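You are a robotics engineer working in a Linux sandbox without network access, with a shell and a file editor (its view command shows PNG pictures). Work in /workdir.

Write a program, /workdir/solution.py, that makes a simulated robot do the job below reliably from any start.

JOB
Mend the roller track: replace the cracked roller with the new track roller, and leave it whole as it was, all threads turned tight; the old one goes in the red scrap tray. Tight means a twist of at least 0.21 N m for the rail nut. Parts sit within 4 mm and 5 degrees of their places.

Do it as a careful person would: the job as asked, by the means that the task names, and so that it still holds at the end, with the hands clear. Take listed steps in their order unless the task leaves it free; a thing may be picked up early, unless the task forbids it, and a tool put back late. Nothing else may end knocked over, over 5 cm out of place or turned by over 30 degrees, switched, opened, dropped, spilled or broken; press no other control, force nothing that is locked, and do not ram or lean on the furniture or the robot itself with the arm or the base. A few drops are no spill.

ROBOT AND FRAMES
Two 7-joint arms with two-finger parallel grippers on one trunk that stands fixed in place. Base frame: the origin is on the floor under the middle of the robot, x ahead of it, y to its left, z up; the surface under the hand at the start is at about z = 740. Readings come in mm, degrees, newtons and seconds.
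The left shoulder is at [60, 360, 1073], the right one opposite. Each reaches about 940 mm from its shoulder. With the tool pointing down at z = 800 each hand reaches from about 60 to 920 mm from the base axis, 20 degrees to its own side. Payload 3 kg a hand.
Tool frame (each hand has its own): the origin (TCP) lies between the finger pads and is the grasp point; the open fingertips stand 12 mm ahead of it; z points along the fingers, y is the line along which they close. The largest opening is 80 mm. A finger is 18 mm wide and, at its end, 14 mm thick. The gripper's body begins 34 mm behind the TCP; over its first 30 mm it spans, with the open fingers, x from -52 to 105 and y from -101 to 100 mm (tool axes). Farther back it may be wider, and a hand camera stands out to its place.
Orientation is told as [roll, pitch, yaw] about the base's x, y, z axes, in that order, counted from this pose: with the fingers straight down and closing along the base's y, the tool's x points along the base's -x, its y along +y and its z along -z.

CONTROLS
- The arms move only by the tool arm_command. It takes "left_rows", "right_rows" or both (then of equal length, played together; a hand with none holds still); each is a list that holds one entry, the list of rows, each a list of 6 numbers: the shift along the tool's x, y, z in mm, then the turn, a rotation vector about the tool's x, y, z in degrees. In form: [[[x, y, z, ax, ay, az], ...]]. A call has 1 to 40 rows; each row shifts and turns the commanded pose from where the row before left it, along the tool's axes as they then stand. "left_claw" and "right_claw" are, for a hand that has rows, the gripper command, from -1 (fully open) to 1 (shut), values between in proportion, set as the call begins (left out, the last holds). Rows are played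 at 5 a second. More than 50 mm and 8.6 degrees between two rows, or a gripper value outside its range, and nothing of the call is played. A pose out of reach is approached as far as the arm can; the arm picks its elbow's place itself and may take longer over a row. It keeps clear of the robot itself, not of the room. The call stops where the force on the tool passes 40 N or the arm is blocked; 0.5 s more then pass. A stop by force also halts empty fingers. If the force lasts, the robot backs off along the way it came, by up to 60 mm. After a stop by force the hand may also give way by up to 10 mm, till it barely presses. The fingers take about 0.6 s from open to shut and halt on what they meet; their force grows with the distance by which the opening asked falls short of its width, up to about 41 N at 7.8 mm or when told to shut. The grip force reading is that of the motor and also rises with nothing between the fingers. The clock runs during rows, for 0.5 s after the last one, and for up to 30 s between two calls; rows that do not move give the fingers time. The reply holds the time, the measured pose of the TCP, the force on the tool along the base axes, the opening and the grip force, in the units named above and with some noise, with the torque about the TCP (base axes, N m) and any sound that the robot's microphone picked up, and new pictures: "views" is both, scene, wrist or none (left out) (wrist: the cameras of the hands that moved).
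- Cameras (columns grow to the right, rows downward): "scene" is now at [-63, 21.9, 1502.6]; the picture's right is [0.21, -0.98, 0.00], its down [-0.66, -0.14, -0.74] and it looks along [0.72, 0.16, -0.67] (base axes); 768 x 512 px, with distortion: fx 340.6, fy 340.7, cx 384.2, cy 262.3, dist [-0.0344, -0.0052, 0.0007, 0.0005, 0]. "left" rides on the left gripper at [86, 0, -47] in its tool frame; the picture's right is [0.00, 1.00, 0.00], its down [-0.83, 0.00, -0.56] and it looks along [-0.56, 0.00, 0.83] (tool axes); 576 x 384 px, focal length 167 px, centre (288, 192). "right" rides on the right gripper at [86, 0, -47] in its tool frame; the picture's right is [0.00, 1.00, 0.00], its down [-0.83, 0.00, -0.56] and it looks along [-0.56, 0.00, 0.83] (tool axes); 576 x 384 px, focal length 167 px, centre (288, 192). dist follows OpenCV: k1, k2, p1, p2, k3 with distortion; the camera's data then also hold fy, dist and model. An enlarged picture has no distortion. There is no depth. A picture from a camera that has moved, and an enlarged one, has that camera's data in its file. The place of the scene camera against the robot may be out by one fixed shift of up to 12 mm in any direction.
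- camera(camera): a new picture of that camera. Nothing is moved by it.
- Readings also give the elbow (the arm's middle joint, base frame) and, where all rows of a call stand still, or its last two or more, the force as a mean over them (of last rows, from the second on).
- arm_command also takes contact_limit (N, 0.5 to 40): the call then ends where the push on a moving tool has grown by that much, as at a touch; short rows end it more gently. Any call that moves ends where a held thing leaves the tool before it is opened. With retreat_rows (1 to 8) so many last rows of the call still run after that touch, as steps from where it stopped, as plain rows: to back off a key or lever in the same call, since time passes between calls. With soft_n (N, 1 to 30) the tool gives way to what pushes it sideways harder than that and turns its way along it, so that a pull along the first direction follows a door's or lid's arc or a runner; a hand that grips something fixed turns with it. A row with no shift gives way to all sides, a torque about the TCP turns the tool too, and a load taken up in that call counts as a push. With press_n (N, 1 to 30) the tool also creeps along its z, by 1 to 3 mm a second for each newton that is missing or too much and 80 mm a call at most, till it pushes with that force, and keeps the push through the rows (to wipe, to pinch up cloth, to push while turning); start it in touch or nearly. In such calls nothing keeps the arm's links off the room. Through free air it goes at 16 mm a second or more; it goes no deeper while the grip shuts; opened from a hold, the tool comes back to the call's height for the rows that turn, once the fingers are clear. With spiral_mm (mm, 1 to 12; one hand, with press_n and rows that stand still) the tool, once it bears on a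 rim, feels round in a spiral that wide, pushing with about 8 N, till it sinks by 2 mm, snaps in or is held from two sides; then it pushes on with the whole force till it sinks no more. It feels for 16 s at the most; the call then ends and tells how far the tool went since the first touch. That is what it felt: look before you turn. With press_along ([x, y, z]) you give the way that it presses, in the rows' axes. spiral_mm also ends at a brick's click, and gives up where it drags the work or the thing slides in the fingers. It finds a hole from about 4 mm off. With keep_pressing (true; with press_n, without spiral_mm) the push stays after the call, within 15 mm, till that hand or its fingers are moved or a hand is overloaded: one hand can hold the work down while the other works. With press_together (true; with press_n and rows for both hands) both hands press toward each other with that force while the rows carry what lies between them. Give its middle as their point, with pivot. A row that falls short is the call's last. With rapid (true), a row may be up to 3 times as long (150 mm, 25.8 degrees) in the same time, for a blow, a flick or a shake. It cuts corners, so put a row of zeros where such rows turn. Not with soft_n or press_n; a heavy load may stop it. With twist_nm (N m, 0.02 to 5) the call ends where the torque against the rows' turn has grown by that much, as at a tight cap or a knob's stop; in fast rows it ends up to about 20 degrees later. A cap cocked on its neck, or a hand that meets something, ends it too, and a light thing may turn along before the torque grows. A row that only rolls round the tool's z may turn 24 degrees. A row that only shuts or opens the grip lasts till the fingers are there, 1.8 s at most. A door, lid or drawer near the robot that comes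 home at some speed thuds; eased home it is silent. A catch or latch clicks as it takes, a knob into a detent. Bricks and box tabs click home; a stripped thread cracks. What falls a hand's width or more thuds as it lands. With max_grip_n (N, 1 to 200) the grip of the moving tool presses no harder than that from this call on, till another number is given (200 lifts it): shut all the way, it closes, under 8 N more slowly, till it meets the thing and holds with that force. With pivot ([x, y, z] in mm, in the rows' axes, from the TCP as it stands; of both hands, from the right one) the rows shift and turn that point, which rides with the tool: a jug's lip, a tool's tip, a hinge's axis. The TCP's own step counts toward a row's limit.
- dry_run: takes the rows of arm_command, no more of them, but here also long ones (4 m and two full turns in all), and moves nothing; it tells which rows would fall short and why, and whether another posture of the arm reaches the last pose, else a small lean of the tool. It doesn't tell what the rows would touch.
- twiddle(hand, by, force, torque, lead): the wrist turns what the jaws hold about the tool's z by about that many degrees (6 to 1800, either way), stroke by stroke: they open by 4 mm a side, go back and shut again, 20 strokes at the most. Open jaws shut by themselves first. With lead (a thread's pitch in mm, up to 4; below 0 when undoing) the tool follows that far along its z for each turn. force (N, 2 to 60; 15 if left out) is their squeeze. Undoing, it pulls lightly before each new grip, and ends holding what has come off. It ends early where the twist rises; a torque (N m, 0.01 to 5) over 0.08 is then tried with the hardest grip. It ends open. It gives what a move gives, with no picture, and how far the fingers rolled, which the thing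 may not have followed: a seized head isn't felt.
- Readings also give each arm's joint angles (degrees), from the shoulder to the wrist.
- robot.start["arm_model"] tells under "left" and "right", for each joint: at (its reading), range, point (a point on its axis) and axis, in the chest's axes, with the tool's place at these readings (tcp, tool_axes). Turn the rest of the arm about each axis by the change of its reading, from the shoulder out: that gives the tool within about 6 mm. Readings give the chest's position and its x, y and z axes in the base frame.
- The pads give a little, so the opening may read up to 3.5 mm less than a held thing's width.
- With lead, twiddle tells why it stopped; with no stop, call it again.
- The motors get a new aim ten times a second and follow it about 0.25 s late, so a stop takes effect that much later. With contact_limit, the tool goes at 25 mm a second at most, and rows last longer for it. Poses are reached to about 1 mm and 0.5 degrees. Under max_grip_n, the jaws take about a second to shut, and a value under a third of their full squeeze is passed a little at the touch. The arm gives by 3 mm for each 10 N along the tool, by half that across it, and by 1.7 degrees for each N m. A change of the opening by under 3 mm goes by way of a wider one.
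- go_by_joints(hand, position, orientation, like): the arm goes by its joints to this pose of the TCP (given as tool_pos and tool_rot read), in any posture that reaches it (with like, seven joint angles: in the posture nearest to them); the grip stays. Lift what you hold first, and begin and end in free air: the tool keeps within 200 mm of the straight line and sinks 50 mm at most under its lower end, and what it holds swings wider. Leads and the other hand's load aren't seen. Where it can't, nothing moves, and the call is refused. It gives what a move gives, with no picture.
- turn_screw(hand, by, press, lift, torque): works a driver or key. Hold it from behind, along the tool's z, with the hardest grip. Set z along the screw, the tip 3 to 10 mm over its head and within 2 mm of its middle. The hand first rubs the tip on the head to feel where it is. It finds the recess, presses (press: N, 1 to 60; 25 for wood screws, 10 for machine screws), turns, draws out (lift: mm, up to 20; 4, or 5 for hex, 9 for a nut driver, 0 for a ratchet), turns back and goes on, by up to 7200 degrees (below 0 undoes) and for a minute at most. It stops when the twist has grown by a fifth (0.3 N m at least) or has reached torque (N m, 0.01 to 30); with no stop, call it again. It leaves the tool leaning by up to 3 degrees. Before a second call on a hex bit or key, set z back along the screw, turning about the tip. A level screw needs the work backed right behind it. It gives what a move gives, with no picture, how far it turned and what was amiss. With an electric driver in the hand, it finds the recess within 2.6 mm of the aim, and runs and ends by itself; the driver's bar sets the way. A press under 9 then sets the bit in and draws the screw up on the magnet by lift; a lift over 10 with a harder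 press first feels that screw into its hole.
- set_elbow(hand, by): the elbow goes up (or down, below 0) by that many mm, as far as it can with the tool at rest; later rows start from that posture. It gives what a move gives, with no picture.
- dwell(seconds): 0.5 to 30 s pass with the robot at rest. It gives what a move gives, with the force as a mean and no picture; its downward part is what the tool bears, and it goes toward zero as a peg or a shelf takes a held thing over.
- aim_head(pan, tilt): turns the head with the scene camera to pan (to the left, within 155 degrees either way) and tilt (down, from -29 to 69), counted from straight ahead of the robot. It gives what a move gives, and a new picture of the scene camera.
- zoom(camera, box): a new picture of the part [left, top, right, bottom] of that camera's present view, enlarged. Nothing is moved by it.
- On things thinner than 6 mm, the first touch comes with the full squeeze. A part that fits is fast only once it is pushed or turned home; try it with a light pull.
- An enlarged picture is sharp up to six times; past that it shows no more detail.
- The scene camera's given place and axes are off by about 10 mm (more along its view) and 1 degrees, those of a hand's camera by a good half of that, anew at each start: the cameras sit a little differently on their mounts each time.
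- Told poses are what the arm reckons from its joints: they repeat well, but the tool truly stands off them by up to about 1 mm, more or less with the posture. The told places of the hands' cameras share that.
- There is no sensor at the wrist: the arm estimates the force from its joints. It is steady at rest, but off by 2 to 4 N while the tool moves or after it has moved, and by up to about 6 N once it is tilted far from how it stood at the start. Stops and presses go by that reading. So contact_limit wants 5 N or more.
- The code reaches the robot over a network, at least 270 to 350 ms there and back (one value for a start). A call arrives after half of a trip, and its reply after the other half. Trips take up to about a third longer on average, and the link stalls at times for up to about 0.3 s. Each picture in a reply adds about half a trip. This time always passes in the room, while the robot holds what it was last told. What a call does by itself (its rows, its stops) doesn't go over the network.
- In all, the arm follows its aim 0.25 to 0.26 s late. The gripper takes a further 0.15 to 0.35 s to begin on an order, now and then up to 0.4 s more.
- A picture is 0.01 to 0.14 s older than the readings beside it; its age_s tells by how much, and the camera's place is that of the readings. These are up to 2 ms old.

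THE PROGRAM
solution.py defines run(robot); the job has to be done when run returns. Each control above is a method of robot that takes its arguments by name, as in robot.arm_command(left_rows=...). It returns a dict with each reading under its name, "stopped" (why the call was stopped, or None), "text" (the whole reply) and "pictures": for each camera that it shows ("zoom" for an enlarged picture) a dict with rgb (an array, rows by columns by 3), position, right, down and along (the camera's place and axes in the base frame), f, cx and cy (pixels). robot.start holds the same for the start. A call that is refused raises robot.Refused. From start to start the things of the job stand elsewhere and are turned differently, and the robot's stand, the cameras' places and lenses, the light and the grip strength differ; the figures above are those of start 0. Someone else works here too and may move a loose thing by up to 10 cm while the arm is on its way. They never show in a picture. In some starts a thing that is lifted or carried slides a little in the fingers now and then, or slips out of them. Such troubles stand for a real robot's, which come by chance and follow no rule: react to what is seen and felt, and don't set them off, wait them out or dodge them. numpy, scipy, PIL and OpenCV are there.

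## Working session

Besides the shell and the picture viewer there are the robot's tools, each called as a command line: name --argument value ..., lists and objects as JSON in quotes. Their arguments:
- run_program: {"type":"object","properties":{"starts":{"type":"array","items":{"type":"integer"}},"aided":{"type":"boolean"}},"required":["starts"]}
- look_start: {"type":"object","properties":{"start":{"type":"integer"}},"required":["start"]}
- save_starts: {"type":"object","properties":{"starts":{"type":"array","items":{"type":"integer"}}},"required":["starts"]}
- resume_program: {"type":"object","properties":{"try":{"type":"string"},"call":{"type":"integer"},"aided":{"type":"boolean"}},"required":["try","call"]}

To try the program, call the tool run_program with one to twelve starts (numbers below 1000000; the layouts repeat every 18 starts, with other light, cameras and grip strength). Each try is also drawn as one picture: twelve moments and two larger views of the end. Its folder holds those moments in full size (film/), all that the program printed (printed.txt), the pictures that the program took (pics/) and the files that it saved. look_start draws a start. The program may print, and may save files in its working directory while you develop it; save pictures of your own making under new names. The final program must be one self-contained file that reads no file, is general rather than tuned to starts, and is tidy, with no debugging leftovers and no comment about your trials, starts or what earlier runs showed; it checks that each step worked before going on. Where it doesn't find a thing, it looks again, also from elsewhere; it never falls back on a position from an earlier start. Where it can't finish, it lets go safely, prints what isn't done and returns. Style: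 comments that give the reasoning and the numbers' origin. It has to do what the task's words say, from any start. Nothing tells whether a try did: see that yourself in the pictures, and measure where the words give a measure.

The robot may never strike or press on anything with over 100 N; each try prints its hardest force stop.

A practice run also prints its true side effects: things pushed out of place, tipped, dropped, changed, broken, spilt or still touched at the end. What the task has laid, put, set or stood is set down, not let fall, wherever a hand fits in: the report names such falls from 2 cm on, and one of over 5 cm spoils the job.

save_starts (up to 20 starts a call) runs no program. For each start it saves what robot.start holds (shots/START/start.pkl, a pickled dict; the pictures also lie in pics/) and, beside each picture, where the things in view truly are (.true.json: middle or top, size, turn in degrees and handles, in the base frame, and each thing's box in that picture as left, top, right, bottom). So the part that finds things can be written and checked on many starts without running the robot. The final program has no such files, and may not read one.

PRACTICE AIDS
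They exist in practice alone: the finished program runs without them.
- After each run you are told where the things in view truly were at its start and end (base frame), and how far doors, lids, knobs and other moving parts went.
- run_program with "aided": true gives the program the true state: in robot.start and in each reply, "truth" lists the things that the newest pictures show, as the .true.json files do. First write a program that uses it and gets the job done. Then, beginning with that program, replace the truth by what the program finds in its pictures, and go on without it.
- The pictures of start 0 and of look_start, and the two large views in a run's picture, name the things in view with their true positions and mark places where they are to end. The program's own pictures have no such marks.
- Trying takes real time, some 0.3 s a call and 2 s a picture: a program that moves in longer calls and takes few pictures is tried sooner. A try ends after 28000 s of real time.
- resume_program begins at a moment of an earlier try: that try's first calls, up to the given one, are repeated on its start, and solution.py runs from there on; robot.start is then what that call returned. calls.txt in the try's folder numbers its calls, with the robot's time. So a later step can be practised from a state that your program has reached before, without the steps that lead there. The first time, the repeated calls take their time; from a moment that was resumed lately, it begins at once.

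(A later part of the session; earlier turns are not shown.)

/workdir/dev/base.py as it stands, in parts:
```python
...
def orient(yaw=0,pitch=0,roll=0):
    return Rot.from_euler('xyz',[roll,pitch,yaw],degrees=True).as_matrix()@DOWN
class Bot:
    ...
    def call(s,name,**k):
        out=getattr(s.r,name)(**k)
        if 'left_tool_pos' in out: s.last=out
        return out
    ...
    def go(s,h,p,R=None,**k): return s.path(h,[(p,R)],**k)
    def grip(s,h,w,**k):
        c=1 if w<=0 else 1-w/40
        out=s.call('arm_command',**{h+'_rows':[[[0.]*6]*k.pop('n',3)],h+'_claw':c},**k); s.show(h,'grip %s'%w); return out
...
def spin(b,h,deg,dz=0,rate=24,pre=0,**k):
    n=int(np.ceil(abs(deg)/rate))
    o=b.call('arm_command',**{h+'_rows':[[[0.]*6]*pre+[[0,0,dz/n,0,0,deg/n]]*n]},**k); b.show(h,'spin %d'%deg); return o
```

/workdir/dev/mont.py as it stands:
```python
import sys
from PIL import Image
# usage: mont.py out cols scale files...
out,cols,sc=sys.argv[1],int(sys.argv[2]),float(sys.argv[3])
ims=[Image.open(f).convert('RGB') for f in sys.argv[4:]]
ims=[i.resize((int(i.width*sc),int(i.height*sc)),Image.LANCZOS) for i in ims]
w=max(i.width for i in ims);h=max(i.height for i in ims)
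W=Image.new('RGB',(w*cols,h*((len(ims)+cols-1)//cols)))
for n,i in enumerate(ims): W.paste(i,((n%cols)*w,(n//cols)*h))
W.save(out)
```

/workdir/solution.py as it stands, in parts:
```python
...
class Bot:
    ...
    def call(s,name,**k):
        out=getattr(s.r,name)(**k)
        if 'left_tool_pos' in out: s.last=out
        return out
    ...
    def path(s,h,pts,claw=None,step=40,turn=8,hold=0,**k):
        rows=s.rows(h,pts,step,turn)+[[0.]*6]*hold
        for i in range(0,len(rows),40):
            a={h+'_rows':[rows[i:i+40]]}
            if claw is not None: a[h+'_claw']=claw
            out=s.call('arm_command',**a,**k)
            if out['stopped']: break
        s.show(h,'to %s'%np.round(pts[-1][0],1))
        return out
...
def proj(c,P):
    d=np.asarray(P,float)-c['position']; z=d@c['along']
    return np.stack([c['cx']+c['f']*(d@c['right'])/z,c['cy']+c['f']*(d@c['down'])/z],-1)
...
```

```bash
cd /workdir; head -7 runs/007*/printed.txt
```

```text
[430.3] left grip 40: pos [640.8, 165.4, 842.7] rot [-0.2, 0.0, 121.0] F [-0.1, 2.1, 1.6] T [-0.38, 0.0, 0.11] w 40.2 g 0.1 stop None 
0 121.0 0.1 40.2 [] | 5 116.0 0.0 40.2 [] | -5 121.1 -0.11 40.2 [] | [438.2] left grip 0: pos [640.9, 165.3, 842.6] rot [-0.2, 0.0, 120.9] F [2.5, 4.2, 1.6] T [-0.33, -0.03, -0.08] w 28.5 g 41.7 stop None 
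0 120.9 -0.1 28.5 [] | -3 123.7 0.05 28.5 [] | -3 126.9 -0.03 28.5 [] | -3 129.8 -0.15 28.5 [] | -3 133.0 0.04 28.5 [] | -3 136.1 0.09 28.5 [] | -3 139.2 0.04 28.5 [] | -3 142.0 0.04 28.5 [] | -3 141.9 0.01 28.5 [] | -3 141.9 0.04 28.5 [] | -3 141.9 0.05 28.5 [] | -3 141.9 0.02 28.5 [] | -3 141.9 0.01 28.5 [] |    TRUTH [('rail nut', [640.0, 165.0, 839.0], 36.0, 0), ('rail nut', [640.0, -65.0, 839.0], -90.0, 0)]
[473.5] left : pos [640.8, 165.6, 842.8] rot [-0.1, -0.1, 113.7] F [2.1, 2.8, 0.6] T [-0.43, 0.22, -0.02] w 44.9 g 0.0 stop the twist at the wrist rose to the torque asked for 
   TEXT ['fingers rolled: 21.0', 'strokes: 2', 'stopped: the twist at the wrist rose to the torque asked for'] ['stopped', 'text', 'fingers rolled', 'strokes', 'truth', 'pictures']
   TRUTH [('rail nut', [640.0, 165.0, 839.0], 9.0, 0), ('rail nut', [640.0, -65.0, 839.0], -90.0, 0)]
[475.9] left grip 0: pos [640.7, 165.6, 842.8] rot [-0.1, -0.1, 113.7] F [3.0, 2.1, 1.3] T [-0.39, 0.65, 0.06] w 28.5 g 42.4 stop None 
```

```bash
cd /workdir && cat > dev/e7.py <<'E'
def run(robot):
    b=Bot(robot); h='left'
    b.last=robot.dwell(seconds=0.5)
    b.show=lambda *a:None
    def yaw():
        t=b.call('camera',camera=h)['truth']
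        return [x['yaw'] for x in t if x['name']=='rail nut'][0]
    def ex(o): return [l[:70] for l in o['text'].split('\n') if not l.startswith(('clock','left','right_','chest','head'))]
    b.grip(h,40,n=1); b.go(h,[640,165,843],orient(0)); print('start',yaw())
    for rep in range(2):
        b.grip(h,0,max_grip_n=200); spin(b,h,-50,rate=8); print('loose',yaw())
        if rep==0:
          for T in (0.1,0.2,0.3,0.4,0.5,0.65,0.8):
            o=b.call('twiddle',hand=h,by=90,force=20,torque=T,lead=1.25); print(T,yaw(),ex(o),o['clock'])
        else:
          for T in (0.2,0.3,0.4,0.5,0.65,0.8,1.0,1.3):
            b.grip(h,40,n=1); b.grip(h,0,n=3); y0=b.last['left_tool_rot'][2]
            o=spin(b,h,60,rate=2,twist_nm=T); print('tw',T,yaw(),round(y0-o['left_tool_rot'][2],1),o['left_wrist_torque'][2],ex(o))
        b.grip(h,40,n=1); b.go(h,[640,165,843],orient(60))
E
cat dev/base.py dev/e7.py > solution.py
```

```text
(no output)
```

resume_program --try "006_start13" --call 113 --aided true

```text
start 13: the program ran to its end; ended at 629 s after 60 calls; force stops 1, the hardest at 40 N; side effects: none; picture: runs/008_start13/film.png
truly, at the start (base frame, mm): track roller middle [528.0, 50.0, 785.0], turned -90.0 degrees; track roller middle [669.0, 325.0, 765.0], turned 74.0 degrees; track roller middle [678.0, 50.0, 785.0], turned -90.0 degrees; track roller middle [753.0, 50.0, 785.0], turned -90.0 degrees; guide rail middle [640.0, 165.0, 810.0], turned -90.0 degrees; guide rail middle [640.0, -65.0, 810.0], turned -90.0 degrees; rail nut middle [640.0, 165.0, 839.0], turned -90.0 degrees; rail nut middle [640.0, -65.0, 839.0], turned -90.0 degrees; cracked roller middle [603.0, 50.0, 785.0], turned -90.0 degrees; red scrap tray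 top [640.0, -320.0, 745.0], turned -90.0 degrees; red scrap tray middle [640.0, -320.0, 760.0], turned -90.0 degrees; roller rest middle [560.0, 370.0, 749.0], turned -90.0 degrees; leaflet middle [858.0, 470.0, 873.0], turned -84.0 degrees
truly, at the end (base frame, mm): track roller middle [528.0, 50.0, 785.0], turned -90.0 degrees; track roller middle [669.0, 325.0, 765.0], turned 74.0 degrees; track roller middle [678.0, 50.0, 785.0], turned -90.0 degrees; track roller middle [753.0, 50.0, 785.0], turned -90.0 degrees; guide rail middle [640.0, 165.0, 810.0], turned -90.0 degrees; guide rail middle [640.0, -65.0, 810.0], turned -90.0 degrees; rail nut middle [640.0, 165.0, 839.0], turned 16.0 degrees; rail nut middle [640.0, -65.0, 839.0], turned -90.0 degrees; cracked roller middle [603.0, 50.0, 785.0], turned -90.0 degrees; red scrap tray top [640.0, -320.0, 745.0], turned -90.0 degrees; roller rest middle [560.0, 370.0, 749.0], turned -90.0 degrees; red scrap tray middle [640.0, -320.0, 760.0], turned -90.0 degrees; leaflet middle [858.0, 470.0, 873.0], turned -84.0 degrees
start 12.0
loose 62.0
0.1 28.0 ['fingers rolled: 32.0', 'strokes: 2', 'stopped: the twist at the wrist rose to the torque asked for'] 453.0
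0.2 18.0 ['fingers rolled: 1.0', 'strokes: 2', 'stopped: the twist at the wrist rose to the torque asked for'] 467.1
0.3 11.0 ['fingers rolled: 1.0', 'strokes: 2', 'stopped: the twist at the wrist rose to the torque asked for'] 481.3
0.4 8.0 ['fingers rolled: 90.0', 'strokes: 2'] 491.7
0.5 7.0 ['fingers rolled: 90.0', 'strokes: 2'] 502.2
0.65 7.0 ['fingers rolled: 90.0', 'strokes: 2'] 512.3
0.8 6.0 ['fingers rolled: 90.0', 'strokes: 2'] 537.0
loose 56.0
tw 0.2 25.0 33.5 -0.09 ['stops so far: 1, the hardest at 40 N', 'stopped in row 19 (left hand): the torque grew by the amount asked; th']
tw 0.3 21.0 4.4 0.25 ['stops so far: 1, the hardest at 40 N', 'stopped in row 3 (left hand): the torque grew by the amount asked; the']
tw 0.4 16.0 14.5 0.02 ['stops so far: 1, the hardest at 40 N']
tw 0.5 16.0 0.0 0.15 ['stops so far: 1, the hardest at 40 N']
tw 0.65 16.0 0.1 -0.11 ['stops so far: 1, the hardest at 40 N']
tw 0.8 16.0 0.0 0.17 ['stops so far: 1, the hardest at 40 N']
tw 1.0 16.0 0.0 0.08 ['stops so far: 1, the hardest at 40 N']
tw 1.3 16.0 0.1 0.01 ['stops so far: 1, the hardest at 40 N']
```

```bash
cd /workdir; head -5 runs/008*/printed.txt
```

```text
start 12.0
loose 62.0
0.1 28.0 ['fingers rolled: 32.0', 'strokes: 2', 'stopped: the twist at the wrist rose to the torque asked for'] 453.0
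0.2 18.0 ['fingers rolled: 1.0', 'strokes: 2', 'stopped: the twist at the wrist rose to the torque asked for'] 467.1
0.3 11.0 ['fingers rolled: 1.0', 'strokes: 2', 'stopped: the twist at the wrist rose to the torque asked for'] 481.3
```

```bash
cd /workdir && cat > dev/base.py <<'E'
import numpy as np, cv2, pickle
from scipy.spatial.transform import Rotation as Rot
DOWN=np.diag([-1.,1.,-1.])
def orient(yaw=0,pitch=0,roll=0):
    return Rot.from_euler('xyz',[roll,pitch,yaw],degrees=True).as_matrix()@DOWN
class Bot:
    def __init__(s,robot):
        s.r=robot; s.last=robot.dwell(seconds=0.5); s.quiet=False
        s.cmd={h:s.pose(h) for h in('left','right')}
    def call(s,name,**k):
        out=getattr(s.r,name)(**k)
        if 'left_tool_pos' in out: s.last=out
        if name in('twiddle','go_by_joints'): s.cmd[k['hand']]=s.pose(k['hand'])
        return out
    def pose(s,h):
        r=s.last[h+'_tool_rot']
        return np.array(s.last[h+'_tool_pos'],float),orient(r[2],r[1],r[0])
    def play(s,h,rows,claw=None,**k):
        for i in range(0,len(rows),40):
            part=[[float(x) for x in r] for r in rows[i:i+40]]
            a={h+'_rows':[part]}
            if claw is not None: a[h+'_claw']=claw
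            out=s.call('arm_command',**a,**k)
            p,R=s.cmd[h]
            for r in part:
                p=p+R@r[:3]; R=R@Rot.from_rotvec(r[3:],degrees=True).as_matrix()
            q,Q=s.pose(h); rv=Rot.from_matrix(R.T@Q).as_rotvec()
            g=1 if out['stopped'] or 'press_n' in k or 'soft_n' in k or np.linalg.norm(q-p)>4 or np.linalg.norm(rv)>.04 else 0.25
            s.cmd[h]=(p+g*(q-p),R@Rot.from_rotvec(g*rv).as_matrix())
            if out['stopped']: break
        return out
    def rows(s,h,pts,step=40,turn=8):
        p,R=s.cmd[h]; rows=[]
        for q,Q in pts:
            q=np.array(q,float)
            if Q is None: Q=R
            rv=Rot.from_matrix(R.T@Q).as_rotvec()
            n=max(1,int(np.ceil(np.linalg.norm(q-p)/step)),int(np.ceil(np.degrees(np.linalg.norm(rv))/turn)))
            d=(q-p)/n
            for i in range(n):
                rows.append(np.r_[R.T@d,np.degrees(rv/n)])
                R=R@Rot.from_rotvec(rv/n).as_matrix()
            p=q
        return rows
    def path(s,h,pts,claw=None,step=40,turn=8,hold=0,**k):
        out=s.play(h,s.rows(h,pts,step,turn)+[[0.]*6]*hold,claw,**k)
        s.show(h,'to %s'%np.round(pts[-1][0],1))
        return out
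    def go(s,h,p,R=None,**k): return s.path(h,[(p,R)],**k)
    def grip(s,h,w,**k):
        c=1 if w<=0 else 1-w/40
        out=s.play(h,[[0.]*6]*k.pop('n',1),c,**k); s.show(h,'grip %s'%w); return out
    def show(s,h,tag='',force=False):
        o=s.last
        if s.quiet and not force: return
        ex=[l[:110] for l in o['text'].split('\n') if not l.startswith(('clock','left','right','chest','head'))]
        print(f"[{o['clock']:.0f}] {h[0]} {tag}: {o[h+'_tool_pos']} {o[h+'_tool_rot']} F{o[h+'_contact_force']} w{o[h+'_width']} g{o[h+'_finger_force']}".replace(', ',' '),*ex)
    def snap(s,cam,name,box=None):
        out=s.call('camera',camera=cam) if box is None else s.call('zoom',camera=cam,box=[int(b) for b in box])
        pic=out['pictures']['zoom' if box is not None else cam]
        pickle.dump(dict(pic=pic,cam=cam,truth=out.get('truth'),last={k:v for k,v in s.last.items() if k not in('pictures',)}),open(name+'.pkl','wb'))
        cv2.imwrite(name+'.png',pic['rgb'][...,::-1])
        return pic
def proj(c,P):
    d=np.asarray(P,float)-c['position']; z=d@c['along']
    return np.stack([c['cx']+c['f']*(d@c['right'])/z,c['cy']+c['f']*(d@c['down'])/z],-1)
def tr(b,names,cam='scene'):
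    t=b.call('camera',camera=cam)['truth']
    out=[x for x in t if x['name'] in names and 'centre' in x]
    print('   TRUTH',[(x['name'],x['centre'],x['yaw'],x['tilt']) for x in out]); return out
def spin(b,h,deg,dz=0,rate=24,pre=0,claw=None,**k):
    n=int(np.ceil(abs(deg)/rate))
    o=b.play(h,[[0.]*6]*pre+[[0,0,dz/n,0,0,deg/n]]*n,claw,**k); b.show(h,'spin %d'%deg); return o
E
cat > dev/e8.py <<'E'
def run(robot):
    b=Bot(robot); h='left'; b.quiet=True
    R=orient(0)
    b.go(h,[400.6,259.4,880],R)
    b.go(h,[400.6,259.4,770],R)
    b.grip(h,0)
    b.path(h,[([400.6,259.4,890],R),([640,165,890],R),([640,165,882],R)])
    for dx,dy,dw in [(0,0,0),(0,.8,0),(0,-.8,0),(1.5,0,0),(-2.5,0,0),(0,4,0),(0,0,1),(0,0,2)]:
        R=orient(dw)
        b.go(h,[640+dx,165+dy,882],R)
        b.go(h,[640+dx,165+dy,815],R,contact_limit=10,step=4); b.show(h,str((dx,dy,dw)),True)
        if b.pose(h)[0][2]>822:
            if (dx,dy)==(0,4): b.play(h,[[0]*6]*5,press_n=10,spiral_mm=5)
            else: b.play(h,[[0]*6]*15,press_n=8,soft_n=3)
            b.show(h,'   press',True)
        p=b.pose(h)[0]; b.go(h,[p[0],p[1],882],None,step=10)
    tr(b,['guide rail'],h)
E
cat dev/base.py dev/e8.py > solution.py
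```

```text
(no output)
```

resume_program --try "005_start13" --call 42 --aided true

```text
start 13: the program ran to its end; ended at 368 s after 35 calls; force stops 0; side effects: rb rail0 is still touched; picture: runs/009_start13/film.png
truly, at the start (base frame, mm): track roller middle [528.0, 50.0, 785.0], turned -90.0 degrees; track roller middle [669.0, 325.0, 765.0], turned 74.0 degrees; track roller middle [678.0, 50.0, 785.0], turned -90.0 degrees; track roller middle [753.0, 50.0, 785.0], turned -90.0 degrees; guide rail middle [640.0, 165.0, 810.0], turned -90.0 degrees; guide rail middle [640.0, -65.0, 810.0], turned -90.0 degrees; rail nut middle [640.0, 165.0, 839.0], turned -90.0 degrees; rail nut middle [640.0, -65.0, 839.0], turned -90.0 degrees; cracked roller middle [603.0, 50.0, 785.0], turned -90.0 degrees; red scrap tray top [640.0, -320.0, 745.0], turned -90.0 degrees; red scrap tray middle [640.0, -320.0, 760.0], turned -90.0 degrees; roller rest middle [560.0, 370.0, 749.0], turned -90.0 degrees; leaflet middle [858.0, 470.0, 873.0], turned -84.0 degrees
truly, at the end (base frame, mm): track roller middle [528.0, 50.0, 785.0], turned -90.0 degrees; track roller middle [669.0, 325.0, 765.0], turned 74.0 degrees; track roller middle [678.0, 50.0, 785.0], turned -90.0 degrees; track roller middle [753.0, 50.0, 785.0], turned -90.0 degrees; guide rail middle [640.0, 164.0, 868.0], turned -87.0 degrees; guide rail middle [640.0, -65.0, 810.0], turned -90.0 degrees; rail nut middle [429.0, 165.0, 749.0], turned -91.0 degrees; rail nut middle [640.0, -65.0, 839.0], turned -90.0 degrees; cracked roller middle [603.0, 50.0, 785.0], turned -90.0 degrees; red scrap tray top [640.0, -320.0, 745.0], turned -90.0 degrees; roller rest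 middle [560.0, 370.0, 749.0], turned -90.0 degrees; red scrap tray middle [640.0, -320.0, 760.0], turned -90.0 degrees; leaflet middle [858.0, 470.0, 873.0], turned -84.0 degrees
[307] l (0 0 0): [640.5 165.0 820.2] [0.2 -0.1 -0.1] F[-1.6 2.4 -1.5] w21.8 g42.3 stopped in row 17 (left hand): the force on the tool changed by as much as was asked; the commanded pose now l
[314] l (0 0.8 0): [640.4 165.4 820.0] [0.2 -0.1 0.0] F[0.4 2.4 -1.1] w21.8 g41.9 stopped in row 17 (left hand): the force on the tool changed by as much as was asked; the commanded pose now l
[319] l (0 -0.8 0): [639.8 164.1 876.3] [-0.3 0.4 -0.1] F[-0.2 4.6 0.6] w21.8 g42.5 stopped in row 4 (left hand): the force on the tool changed by as much as was asked; the commanded pose now li
[323] l    press: [640.1 166.1 860.1] [0.9 1.5 0.3] F[-0.6 2.5 5.3] w21.8 g41.9
[328] l (1.5 0 0): [640.7 165.7 859.8] [-0.1 -0.1 0.3] F[-0.2 3.5 -0.8] w21.8 g42.1 stopped in row 7 (left hand): the force on the tool changed by as much as was asked; the commanded pose now li
[332] l    press: [640.9 166.4 860.1] [-0.2 -0.2 0.2] F[-1.1 2.7 5.4] w21.8 g42.0
[336] l (-2.5 0 0): [637.5 165.7 876.1] [-0.1 0.3 -0.2] F[1.9 3.3 -0.1] w21.8 g42.7 stopped in row 4 (left hand): the force on the tool changed by as much as was asked; the commanded pose now li
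[340] l    press: [637.6 166.0 876.1] [-0.2 0.3 -0.3] F[-0.6 1.3 5.4] w21.8 g42.3
[344] l (0 4 0): [639.8 169.8 875.8] [0.4 -0.1 0.3] F[3.2 3.5 -2.1] w21.8 g41.9 stopped in row 3 (left hand): the force on the tool changed by as much as was asked; the commanded pose now li
[350] l    press: [640.1 166.7 860.1] [-0.1 0.1 0.3] F[-0.7 3.7 -1.4] w21.8 g41.8 the left tool went since the first touch: [0.0, -3.0, -16.0] stopped in row 5 (left hand): it sank and bears again, or is held from two sides; the commanded pose is now th
[356] l (0 0 1): [640.7 165.7 820.1] [0.0 -0.1 0.4] F[2.1 4.5 -0.7] w21.8 g42.0 stopped in row 17 (left hand): the force on the tool changed by as much as was asked; the commanded pose now l
[362] l (0 0 2): [640.0 165.0 859.7] [0.0 0.0 2.4] F[1.6 2.6 -0.3] w21.8 g42.0 stopped in row 8 (left hand): the force on the tool changed by as much as was asked; the commanded pose now li
[366] l    press: [640.0 165.0 860.1] [-0.1 -0.1 2.4] F[-1.5 1.4 5.8] w21.8 g41.9
   TRUTH [('guide rail', [640.0, 164.0, 868.0], -87.0, 0), ('guide rail', [640.0, -65.0, 810.0], -90.0, 0)]
```

```bash
cd /workdir; head -8 runs/009*/printed.txt | cut -c1-130
```

```text
[307] l (0 0 0): [640.5 165.0 820.2] [0.2 -0.1 -0.1] F[-1.6 2.4 -1.5] w21.8 g42.3 stopped in row 17 (left hand): the force on the 
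[314] l (0 0.8 0): [640.4 165.4 820.0] [0.2 -0.1 0.0] F[0.4 2.4 -1.1] w21.8 g41.9 stopped in row 17 (left hand): the force on the 
[319] l (0 -0.8 0): [639.8 164.1 876.3] [-0.3 0.4 -0.1] F[-0.2 4.6 0.6] w21.8 g42.5 stopped in row 4 (left hand): the force on the
[323] l    press: [640.1 166.1 860.1] [0.9 1.5 0.3] F[-0.6 2.5 5.3] w21.8 g41.9
[328] l (1.5 0 0): [640.7 165.7 859.8] [-0.1 -0.1 0.3] F[-0.2 3.5 -0.8] w21.8 g42.1 stopped in row 7 (left hand): the force on the
[332] l    press: [640.9 166.4 860.1] [-0.2 -0.2 0.2] F[-1.1 2.7 5.4] w21.8 g42.0
[336] l (-2.5 0 0): [637.5 165.7 876.1] [-0.1 0.3 -0.2] F[1.9 3.3 -0.1] w21.8 g42.7 stopped in row 4 (left hand): the force on the
[340] l    press: [637.6 166.0 876.1] [-0.2 0.3 -0.3] F[-0.6 1.3 5.4] w21.8 g42.3
```

```bash
cd /workdir && cat > dev/e9.py <<'E'
def run(robot):
    b=Bot(robot); h='left'; b.quiet=True
    R=orient(0)
    b.go(h,[400.6,259.4,880],R)
    b.go(h,[400.6,259.4,770],R)
    b.grip(h,0)
    b.path(h,[([400.6,259.4,890],R),([640,165,890],R),([640,165,884],R)])
    def sh(t):
        o=b.last; print(t,'[%d]'%o['clock'],np.round(np.array(o['left_tool_pos'])-[640,165,820],1),o['left_tool_rot'],(o['stopped'] or '')[30:50],end='|')
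    for dx,dy,dw in [(0,-1,0),(1.5,0,0),(-2,0,1),(0,2,-1),(1,1,2),(-1,-1,-2),(0,0,0),(0.5,-.5,.5)]:
        R=orient(dw); print((dx,dy,dw),end=' ')
        b.go(h,[640+dx,165+dy,884],R)
        b.go(h,[640+dx,165+dy,815],R,contact_limit=7,step=3); sh('')
        for k in range(5):
            z=b.pose(h)[0][2]
            if z<822: break
            if z>845: b.play(h,[[0]*6]*3,press_n=8,spiral_mm=4 if z>868 else 2); sh('S')
            else:
                b.play(h,[[0,0,0,0,0,a] for a in [.4]*7+[-.4]*14+[.4]*7],press_n=6); sh('Y')
        print()
        b.grip(h,30); b.go(h,[640,165,820],orient(0)); b.grip(h,0)
        b.go(h,[640,165,884],None,step=10)
    tr(b,['guide rail'],h)
E
cat dev/base.py dev/e9.py > solution.py
```

```text
(no output)
```

resume_program --try "005_start13" --call 42 --aided true

```text
start 13: the program ran to its end; ended at 446 s after 64 calls; force stops 0; side effects: rb rail0 is still touched; picture: runs/010_start13/film.png
truly, at the start (base frame, mm): track roller middle [528.0, 50.0, 785.0], turned -90.0 degrees; track roller middle [669.0, 325.0, 765.0], turned 74.0 degrees; track roller middle [678.0, 50.0, 785.0], turned -90.0 degrees; track roller middle [753.0, 50.0, 785.0], turned -90.0 degrees; guide rail middle [640.0, 165.0, 810.0], turned -90.0 degrees; guide rail middle [640.0, -65.0, 810.0], turned -90.0 degrees; rail nut middle [640.0, 165.0, 839.0], turned -90.0 degrees; rail nut middle [640.0, -65.0, 839.0], turned -90.0 degrees; cracked roller middle [603.0, 50.0, 785.0], turned -90.0 degrees; red scrap tray top [640.0, -320.0, 745.0], turned -90.0 degrees; red scrap tray middle [640.0, -320.0, 760.0], turned -90.0 degrees; roller rest middle [560.0, 370.0, 749.0], turned -90.0 degrees; leaflet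 middle [858.0, 470.0, 873.0], turned -84.0 degrees
truly, at the end (base frame, mm): track roller middle [528.0, 48.0, 785.0], turned -90.0 degrees; track roller middle [669.0, 325.0, 765.0], turned 74.0 degrees; track roller middle [678.0, 50.0, 785.0], turned -90.0 degrees; track roller middle [753.0, 50.0, 785.0], turned -90.0 degrees; guide rail middle [640.0, 164.0, 875.0], turned -90.0 degrees; guide rail middle [640.0, -65.0, 810.0], turned -90.0 degrees; rail nut middle [429.0, 165.0, 749.0], turned -91.0 degrees; rail nut middle [640.0, -65.0, 839.0], turned -90.0 degrees; cracked roller middle [603.0, 50.0, 785.0], turned -90.0 degrees; red scrap tray top [640.0, -320.0, 745.0], turned -90.0 degrees; roller rest middle [560.0, 370.0, 749.0], turned -90.0 degrees; red scrap tray middle [640.0, -320.0, 760.0], turned -90.0 degrees; leaflet middle [858.0, 470.0, 873.0], turned -84.0 degrees
(0, -1, 0)  [303] [ 0.8 -1.6 55.9] [0.2, 0.2, 0.0] the force on the too|S [310] [-0.1  1.3  0. ] [0.1, -0.1, 0.0] it sank and bears ag|
(1.5, 0, 0)  [319] [ 2.   0.2 55.6] [0.1, -0.1, 0.0] the force on the too|S [326] [-0.2  0.2  0.1] [0.0, -0.2, 0.0] it sank and bears ag|
(-2, 0, 1)  [336] [-1.6  0.1 39.9] [-0.1, 0.1, 1.0]  the force on the to|S [342] [-0.8  0.2  0. ] [0.0, -0.5, -0.2] it sank and bears ag|
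(0, 2, -1)  [352] [ 0.3  1.7 40.2] [0.0, 0.0, -0.7]  the force on the to|S [358] [-0.1  0.6  0.2] [0.3, -0.1, -0.6] it sank and bears ag|
(1, 1, 2)  [370] [ 1.2  1.3 12.2] [-0.2, -0.1, 2.2]  the force on the to|Y [376] [1.  0.7 0. ] [-0.2, -0.1, 1.8] |
(-1, -1, -2)  [385] [-0.7 -0.2 55.5] [-0.2, -0.1, -1.8] the force on the too|S [392] [-0.3  1.3 10.1] [0.3, 1.4, -1.3] it sank and bears ag|Y [399] [-0.5  0.7  1. ] [0.3, 0.7, -0.9] |
(0, 0, 0)  [409] [ 0.1  0.  40.3] [-0.2, 0.2, 0.1]  the force on the to|S [414] [-2.1  0.3 40.1] [-0.4, -0.7, 0.1] it sank and bears ag|S [421] [-0.4  1.   0.3] [-0.1, 0.7, 0.0] it sank and bears ag|
(0.5, -0.5, 0.5)  [431] [ 0.9 -0.4 40.3] [0.0, 0.1, 0.5]  the force on the to|S [439] [-0.2  0.5  0.4] [0.0, -0.1, 0.1] it sank and bears ag|
   TRUTH [('guide rail', [640.0, 164.0, 875.0], -90.0, 0), ('guide rail', [640.0, -65.0, 810.0], -90.0, 0)]
```

```bash
cd /workdir; head -3 runs/010*/printed.txt
```

```text
(0, -1, 0)  [303] [ 0.8 -1.6 55.9] [0.2, 0.2, 0.0] the force on the too|S [310] [-0.1  1.3  0. ] [0.1, -0.1, 0.0] it sank and bears ag|
(1.5, 0, 0)  [319] [ 2.   0.2 55.6] [0.1, -0.1, 0.0] the force on the too|S [326] [-0.2  0.2  0.1] [0.0, -0.2, 0.0] it sank and bears ag|
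(-2, 0, 1)  [336] [-1.6  0.1 39.9] [-0.1, 0.1, 1.0]  the force on the to|S [342] [-0.8  0.2  0. ] [0.0, -0.5, -0.2] it sank and bears ag|
```

```bash
cd /workdir && cat > dev/ortho.py <<'E'
import pickle,numpy as np,cv2
def proj(c,P):
    d=P-c['position']; z=d@c['along']; x=d@c['right']/z; y=d@c['down']/z
    k1,k2,p1,p2,k3=c.get('dist',np.zeros(5)); r=x*x+y*y; g=1+k1*r+k2*r*r
    return c['cx']+c['f']*(x*g+2*p1*x*y+p2*(r+2*x*x)),c['cy']+c.get('fy',c['f'])*(y*g+p1*(r+2*y*y)+2*p2*x*y)
ims=[]
for s in (1,2,9,13,15,17):
    c=pickle.load(open(f'shots/{s}/start.pkl','rb'))['pictures']['scene']
    X,Y=np.meshgrid(np.arange(1300,0,-3.),np.arange(1000,-800,-3.),indexing='ij')
    u,v=proj(c,np.stack([X,Y,X*0+740],-1))
    im=cv2.remap(c['rgb'],u.astype('f4'),v.astype('f4'),cv2.INTER_LINEAR)
    for x in range(0,1300,200): cv2.line(im,(0,(1300-x)//3),(600,(1300-x)//3),(255,255,0)); cv2.putText(im,str(x),(0,(1300-x)//3),0,.4,(255,255,0))
    for y in range(-800,1000,200): cv2.line(im,((1000-y)//3,0),((1000-y)//3,500),(255,255,0)); cv2.putText(im,str(y),((1000-y)//3,12),0,.4,(255,255,0))
    ims.append(im)
cv2.imwrite('dev/v.png',np.vstack([np.hstack(ims[:3]),np.hstack(ims[3:])])[...,::-1])
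E
python3 dev/ortho.py
cat > dev/e10.py <<'E'
def undo(b,h,x,y,park):
    b.path(h,[([x,y,890],orient(0))],claw=0)
    j7=b.last[h+'_joint angles'][6]
    spin(b,h,(j7+189) if h=='left' else (99-j7))
    b.go(h,[x,y,843],None,step=20); b.show(h,'at nut',True); print(b.last[h+'_joint angles'])
    for i in range(9):
        yaw=b.last[h+'_tool_rot'][2]
        spin(b,h,-288,-1,pre=2,claw=1,max_grip_n=200 if i==0 else 25); b.show(h,'spun',i in(0,7,8))
        if i==8: break
        spin(b,h,288,0,pre=2,claw=0)
    o=b.go(h,[x,y,880],None,contact_limit=10); b.show(h,'lift',True)
    tr(b,['rail nut'],h)
    b.path(h,[([x,y,890],None),([*park,890],orient(0)),([*park,765],None)])
    b.go(h,[*park,745],None,contact_limit=6,step=3); b.show(h,'park',True); b.grip(h,46)
    b.go(h,[*park,890])
def rail(b,h,x,y,park):
    b.path(h,[([x,y,890],orient(0)),([x,y,850],None)]); b.go(h,[x,y,820]); b.grip(h,0,max_grip_n=200)
    b.go(h,[x,y,895],step=10); b.show(h,'rail up',True); tr(b,['guide rail'],h)
    b.path(h,[([*park,895],None),([*park,780],None)])
    b.go(h,[*park,760],None,contact_limit=6,step=3); b.show(h,'park',True); b.grip(h,46)
    b.go(h,[*park,890])
def run(robot):
    b=Bot(robot); h='left'; b.quiet=True
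    undo(b,h,790,35,(560,20))
    undo(b,h,790,265,(560,300))
    rail(b,h,790,35,(450,110))
    rail(b,h,790,265,(450,210))
    b.path(h,[([752.5,150,890],orient(-90))],claw=1-60/40)
    b.snap(h,'p0')
    b.go(h,[752.5,150,820]); b.snap(h,'p1')
    b.go(h,[752.5,150,787],contact_limit=8); b.show(h,'at roller',True); b.snap(h,'p2')
    b.grip(h,0); b.show(h,'grip',True); b.snap(h,'p3')
    b.go(h,[752.5,150,890],step=10); b.show(h,'up',True);b.snap(h,'p4'); tr(b,['cracked roller'],h)
    b.snap('scene','p5',[250,180,460,380])
E
cat dev/base.py dev/e10.py > solution.py
```

```text
(no output)
```

View /workdir/dev/v.png

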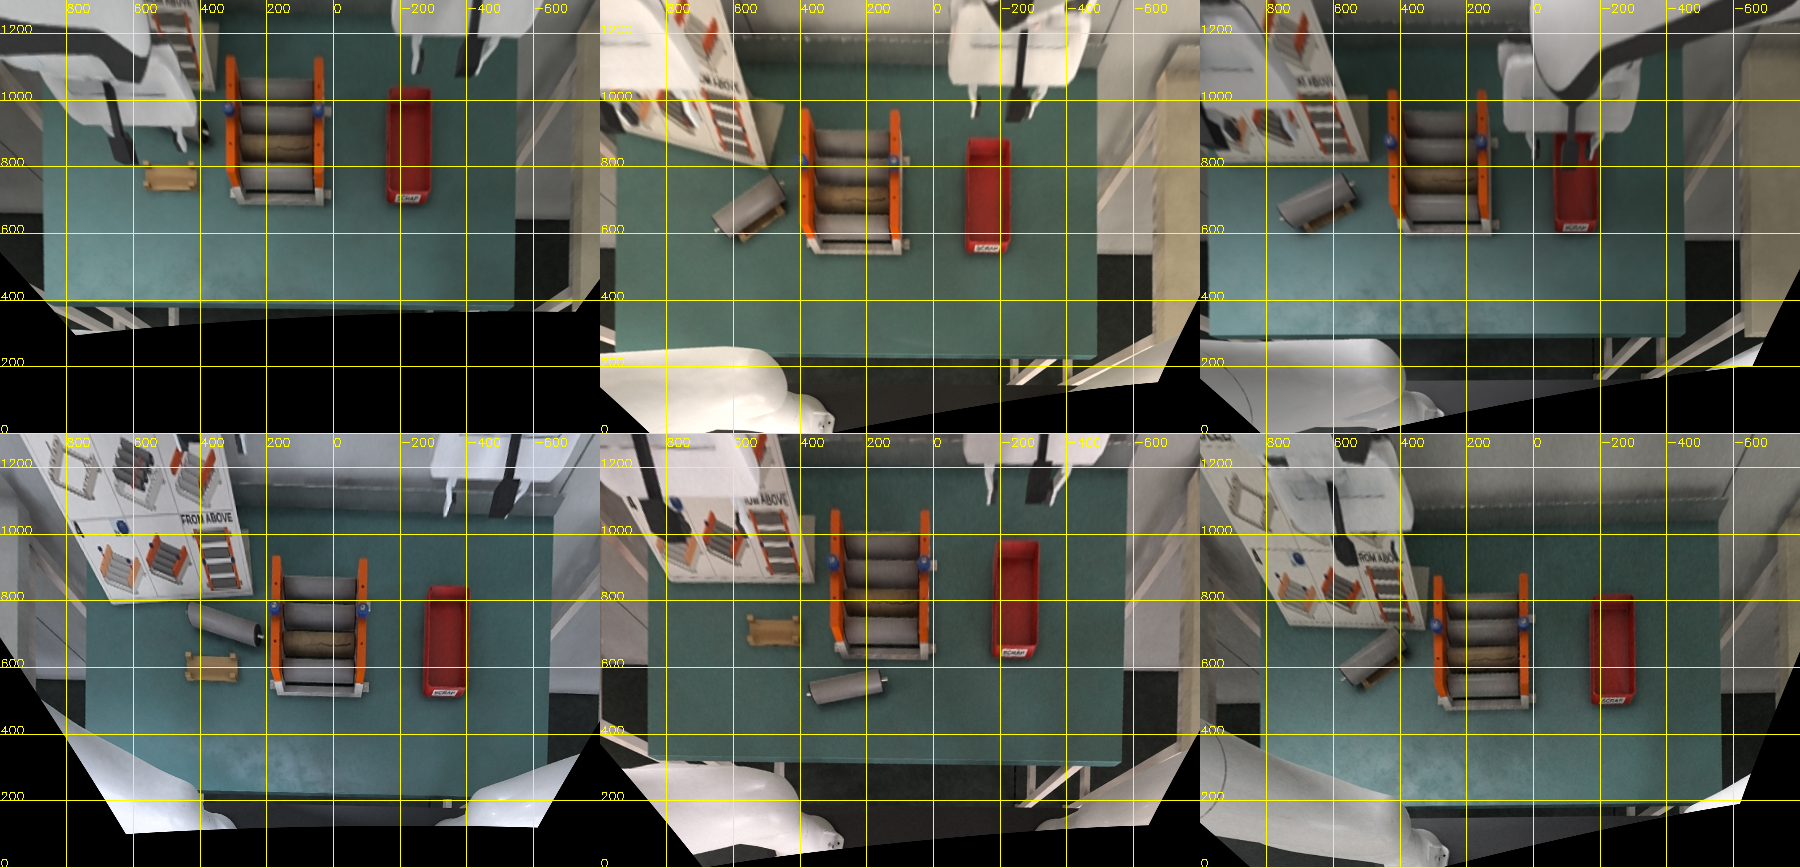

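```bash
cd /workdir && sed -i 's/(560,20)/(590,100)/; s/(560,300)/(590,220)/; s/(450,110)/(620,-70)/; s/(450,210)/(520,340)/' dev/e10.py && cat dev/base.py dev/e10.py > solution.py
```

```text
(no output)
```

run_program --starts '[1]' --aided true

```text
start 1: the program ran to its end; ended at 241 s after 83 calls; force stops 0; side effects: rb cracked is still touched; picture: runs/011_start1/film.png
truly, at the start (base frame, mm): track roller middle [678.0, 150.0, 785.0], turned -90.0 degrees; track roller middle [860.0, 457.0, 765.0], turned 67.0 degrees; track roller middle [828.0, 150.0, 785.0], turned -90.0 degrees; track roller middle [903.0, 150.0, 785.0], turned -90.0 degrees; guide rail middle [790.0, 265.0, 810.0], turned -90.0 degrees; guide rail middle [790.0, 35.0, 810.0], turned -90.0 degrees; rail nut middle [790.0, 265.0, 839.0], turned -90.0 degrees; rail nut middle [790.0, 35.0, 839.0], turned -90.0 degrees; cracked roller middle [753.0, 150.0, 785.0], turned -90.0 degrees; red scrap tray top [790.0, -220.0, 745.0], turned -90.0 degrees; roller rest middle [710.0, 470.0, 749.0], turned -90.0 degrees; red scrap tray middle [790.0, -220.0, 760.0], turned -90.0 degrees
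truly, at the end (base frame, mm): track roller middle [678.0, 150.0, 785.0], turned -90.0 degrees; track roller middle [860.0, 457.0, 765.0], turned 67.0 degrees; track roller middle [828.0, 150.0, 785.0], turned -90.0 degrees; track roller middle [903.0, 150.0, 785.0], turned -90.0 degrees; guide rail middle [520.0, 341.0, 760.0], turned -90.0 degrees; guide rail middle [621.0, -70.0, 760.0], turned -90.0 degrees; rail nut middle [591.0, 219.0, 749.0], turned -106.0 degrees; rail nut middle [592.0, 100.0, 749.0], turned -88.0 degrees; cracked roller middle [753.0, 150.0, 888.0], turned -90.0 degrees; red scrap tray top [790.0, -220.0, 745.0], turned -90.0 degrees; roller rest middle [710.0, 470.0, 749.0], turned -90.0 degrees; red scrap tray middle [790.0, -220.0, 760.0], turned -90.0 degrees
 nut: [790.5 34.4 843.4] [0.1 0.1 144.8] F[-0.5 1.2 -1.1] w40.0 g0.0
[11.5, 71.9, 30.6, 41.9, -30.6, 71.6, -182.7]
[13] l spun: [789.4 33.8 844.3] [0.0 0.1 73.3] F[-4.2 -0.4 0.4] w29.2 g35.7
[75] l spun: [789.8 34.4 853.5] [-0.2 0.0 72.8] F[-1.2 -0.5 0.0] w28.8 g22.8
[83] l spun: [790.0 34.2 854.4] [0.1 0.0 72.8] F[0.5 0.5 0.3] w29.5 g21.8
[85] l lift: [790.0 35.1 880.4] [0.1 0.0 72.8] F[-0.1 0.0 -0.6] w29.5 g21.4
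   TRUTH [('rail nut', [790.0, 265.0, 839.0], -90.0, 0), ('rail nut', [791.0, 36.0, 874.0], -15.0, 0)]
[91] l park: [590.7 99.4 755.9] [-0.1 -0.1 0.0] F[-0.2 1.6 -0.4] w29.5 g22.3 stopped in row 5 (left hand): the force on the tool changed by as much as was asked; the commanded pose now li
[101] l at nut: [789.6 265.1 842.5] [-0.1 -0.3 165.1] F[-0.6 -1.0 0.6] w40.3 g0.2
[-13.8, 53.9, 29.6, 76.9, -28.6, 56.9, -173.5]
[105] l spun: [789.7 264.9 843.8] [0.0 -0.2 92.9] F[-0.9 0.6 -1.3] w28.4 g36.0
[169] l spun: [790.0 265.0 852.8] [0.2 0.2 93.2] F[-0.6 0.9 0.1] w29.2 g21.2
[178] l spun: [789.9 264.8 854.4] [-0.1 -0.1 92.9] F[0.0 0.2 -0.4] w28.8 g21.0
[180] l lift: [789.7 264.9 880.6] [-0.1 -0.1 92.7] F[1.4 0.3 -2.0] w28.8 g21.1
   TRUTH [('rail nut', [790.0, 265.0, 874.0], -14.0, 0), ('rail nut', [592.0, 100.0, 749.0], -88.0, 0)]
[188] l park: [590.9 219.3 755.4] [0.1 0.3 0.4] F[1.2 0.8 -0.9] w28.8 g20.7 stopped in row 6 (left hand): the force on the tool changed by as much as was asked; the commanded pose now li
[200] l rail up: [789.8 35.7 895.0] [0.2 -0.1 -0.1] F[1.0 0.2 -2.3] w22.0 g35.7
   TRUTH [('guide rail', [790.0, 265.0, 810.0], -90.0, 0), ('guide rail', [790.0, 36.0, 885.0], -90.0, 0)]
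[205] l park: [619.6 -70.4 770.6] [-0.1 -0.2 -0.1] F[-1.1 -0.4 -1.2] w22.0 g36.0 stopped in row 6 (left hand): the force on the tool changed by as much as was asked; the commanded pose now li
[217] l rail up: [790.6 265.5 895.3] [0.2 -0.1 -0.2] F[0.4 -0.2 -2.7] w22.0 g36.0
   TRUTH [('guide rail', [790.0, 266.0, 885.0], -90.0, 0), ('guide rail', [621.0, -70.0, 760.0], -90.0, 0)]
[222] l park: [520.2 340.5 770.9] [0.1 -0.1 -0.1] F[1.1 0.8 -2.7] w22.0 g36.0 stopped in row 6 (left hand): the force on the tool changed by as much as was asked; the commanded pose now li
[233] l at roller: [753.1 150.1 786.8] [0.0 0.0 -89.9] F[-1.7 0.2 0.9] w59.8 g0.0
[236] l grip: [752.8 150.1 786.9] [0.0 0.0 -89.9] F[-1.3 0.4 0.5] w49.3 g36.4
[239] l up: [752.7 150.3 889.3] [0.0 0.0 -89.9] F[0.0 0.0 -3.5] w49.3 g35.8
   TRUTH [('cracked roller', [753.0, 150.0, 888.0], -90.0, 0)]
```

```bash
cd /workdir; head -18 runs/011*/printed.txt | cut -c1-200; cd runs/011*;  python3 ../../dev/mont.py /workdir/dev/v.png 3 .8 p?.png
```

```text
[9] l at nut: [790.5 34.4 843.4] [0.1 0.1 144.8] F[-0.5 1.2 -1.1] w40.0 g0.0
[11.5, 71.9, 30.6, 41.9, -30.6, 71.6, -182.7]
[13] l spun: [789.4 33.8 844.3] [0.0 0.1 73.3] F[-4.2 -0.4 0.4] w29.2 g35.7
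[75] l spun: [789.8 34.4 853.5] [-0.2 0.0 72.8] F[-1.2 -0.5 0.0] w28.8 g22.8
[83] l spun: [790.0 34.2 854.4] [0.1 0.0 72.8] F[0.5 0.5 0.3] w29.5 g21.8
[85] l lift: [790.0 35.1 880.4] [0.1 0.0 72.8] F[-0.1 0.0 -0.6] w29.5 g21.4
   TRUTH [('rail nut', [790.0, 265.0, 839.0], -90.0, 0), ('rail nut', [791.0, 36.0, 874.0], -15.0, 0)]
[91] l park: [590.7 99.4 755.9] [-0.1 -0.1 0.0] F[-0.2 1.6 -0.4] w29.5 g22.3 stopped in row 5 (left hand): the force on the tool changed by as much as was asked; the commanded pose now li
[101] l at nut: [789.6 265.1 842.5] [-0.1 -0.3 165.1] F[-0.6 -1.0 0.6] w40.3 g0.2
[-13.8, 53.9, 29.6, 76.9, -28.6, 56.9, -173.5]
[105] l spun: [789.7 264.9 843.8] [0.0 -0.2 92.9] F[-0.9 0.6 -1.3] w28.4 g36.0
[169] l spun: [790.0 265.0 852.8] [0.2 0.2 93.2] F[-0.6 0.9 0.1] w29.2 g21.2
[178] l spun: [789.9 264.8 854.4] [-0.1 -0.1 92.9] F[0.0 0.2 -0.4] w28.8 g21.0
[180] l lift: [789.7 264.9 880.6] [-0.1 -0.1 92.7] F[1.4 0.3 -2.0] w28.8 g21.1
   TRUTH [('rail nut', [790.0, 265.0, 874.0], -14.0, 0), ('rail nut', [592.0, 100.0, 749.0], -88.0, 0)]
[188] l park: [590.9 219.3 755.4] [0.1 0.3 0.4] F[1.2 0.8 -0.9] w28.8 g20.7 stopped in row 6 (left hand): the force on the tool changed by as much as was asked; the commanded pose now li
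[200] l rail up: [789.8 35.7 895.0] [0.2 -0.1 -0.1] F[1.0 0.2 -2.3] w22.0 g35.7
   TRUTH [('guide rail', [790.0, 265.0, 810.0], -90.0, 0), ('guide rail', [790.0, 36.0, 885.0], -90.0, 0)]
```

View /workdir/dev/v.png

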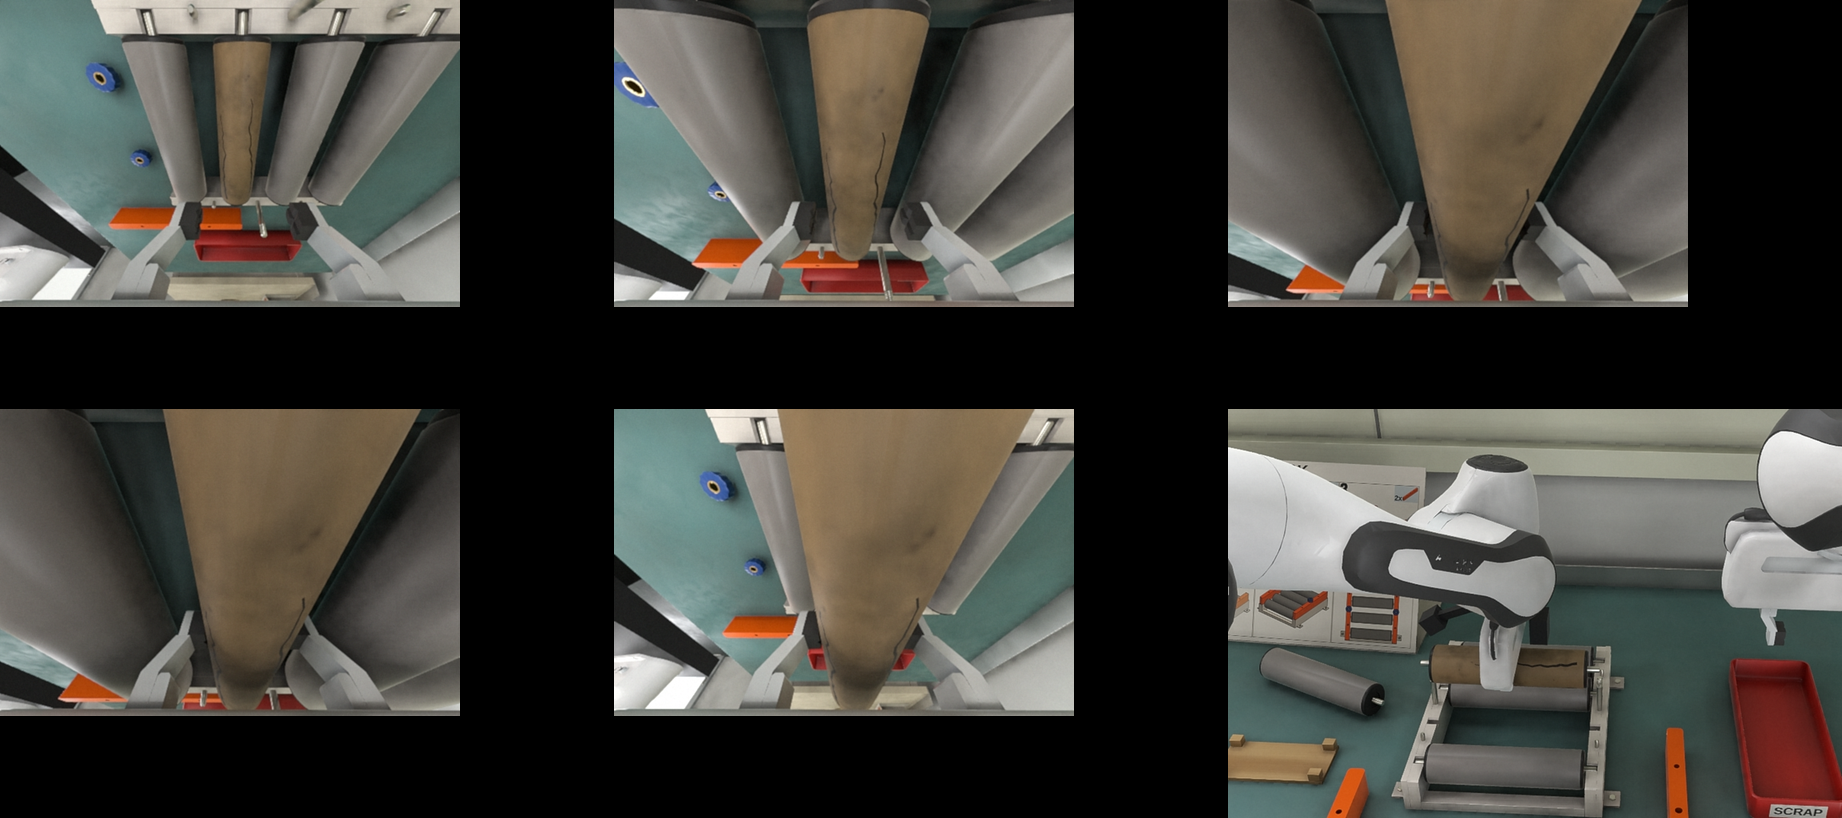

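```bash
cd /workdir && cat > dev/e11.py <<'E'
def run(robot):
    b=Bot(robot); h='left'; b.quiet=True
    P=np.array([752.5,150,786.3])
    def sh(t):
        o=b.last; print(t,np.round(np.array(o['left_tool_pos'])-P,1),o['left_tool_rot'],(o['stopped'] or '')[30:42],end='|')
    for dx,dy,dw in [(0,0,0),(0,1.5,0),(0,-3,0),(1.5,0,0),(-3,0,0),(0,0,1.2),(1,5,0)]:
        R=orient(-90+dw); print((dx,dy,dw),end=' ')
        b.go(h,P+[dx,dy,20],R)
        b.go(h,P+[dx,dy,-4],R,contact_limit=7,step=2); sh('')
        for k in range(2):
            z=b.pose(h)[0][2]
            if z<P[2]+2: break
            b.play(h,[[0]*6]*3,press_n=7,spiral_mm=6); sh('S')
        tr(b,['cracked roller'],h)
        b.grip(h,58); b.go(h,P,orient(-90)); b.grip(h,0)
        b.go(h,P+[0,0,20],None,step=10)
    b.path(h,[(P+[0,0,110],None),([480,50,890],None),([480,50,780],None)])
    b.go(h,[480,50,760],contact_limit=6,step=2); b.show(h,'down',True)
    b.grip(h,60); tr(b,['cracked roller'],h)
    b.go(h,[480,50,900],claw=-1); tr(b,['cracked roller'],h)
    b.go(h,[480,400,1000]); b.call('dwell',seconds=5); t=tr(b,['cracked roller'])[0]
    h='right'; c=np.array(t['centre'])
    b.go(h,c+[0,0,100],orient(t['yaw']+180)); b.go(h,c+[0,0,1],contact_limit=8); b.grip(h,0)
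    b.path(h,[(c+[0,0,100],None),([790,-220,865],orient(0)),([790,-220,790],None)])
    b.go(h,[790,-220,760],contact_limit=6,step=2); b.show(h,'down',True)
    b.grip(h,60); b.go(h,[790,-220,900]); tr(b,['cracked roller','red scrap tray'])
E
cat dev/base.py dev/e11.py > solution.py
```

```text
(no output)
```

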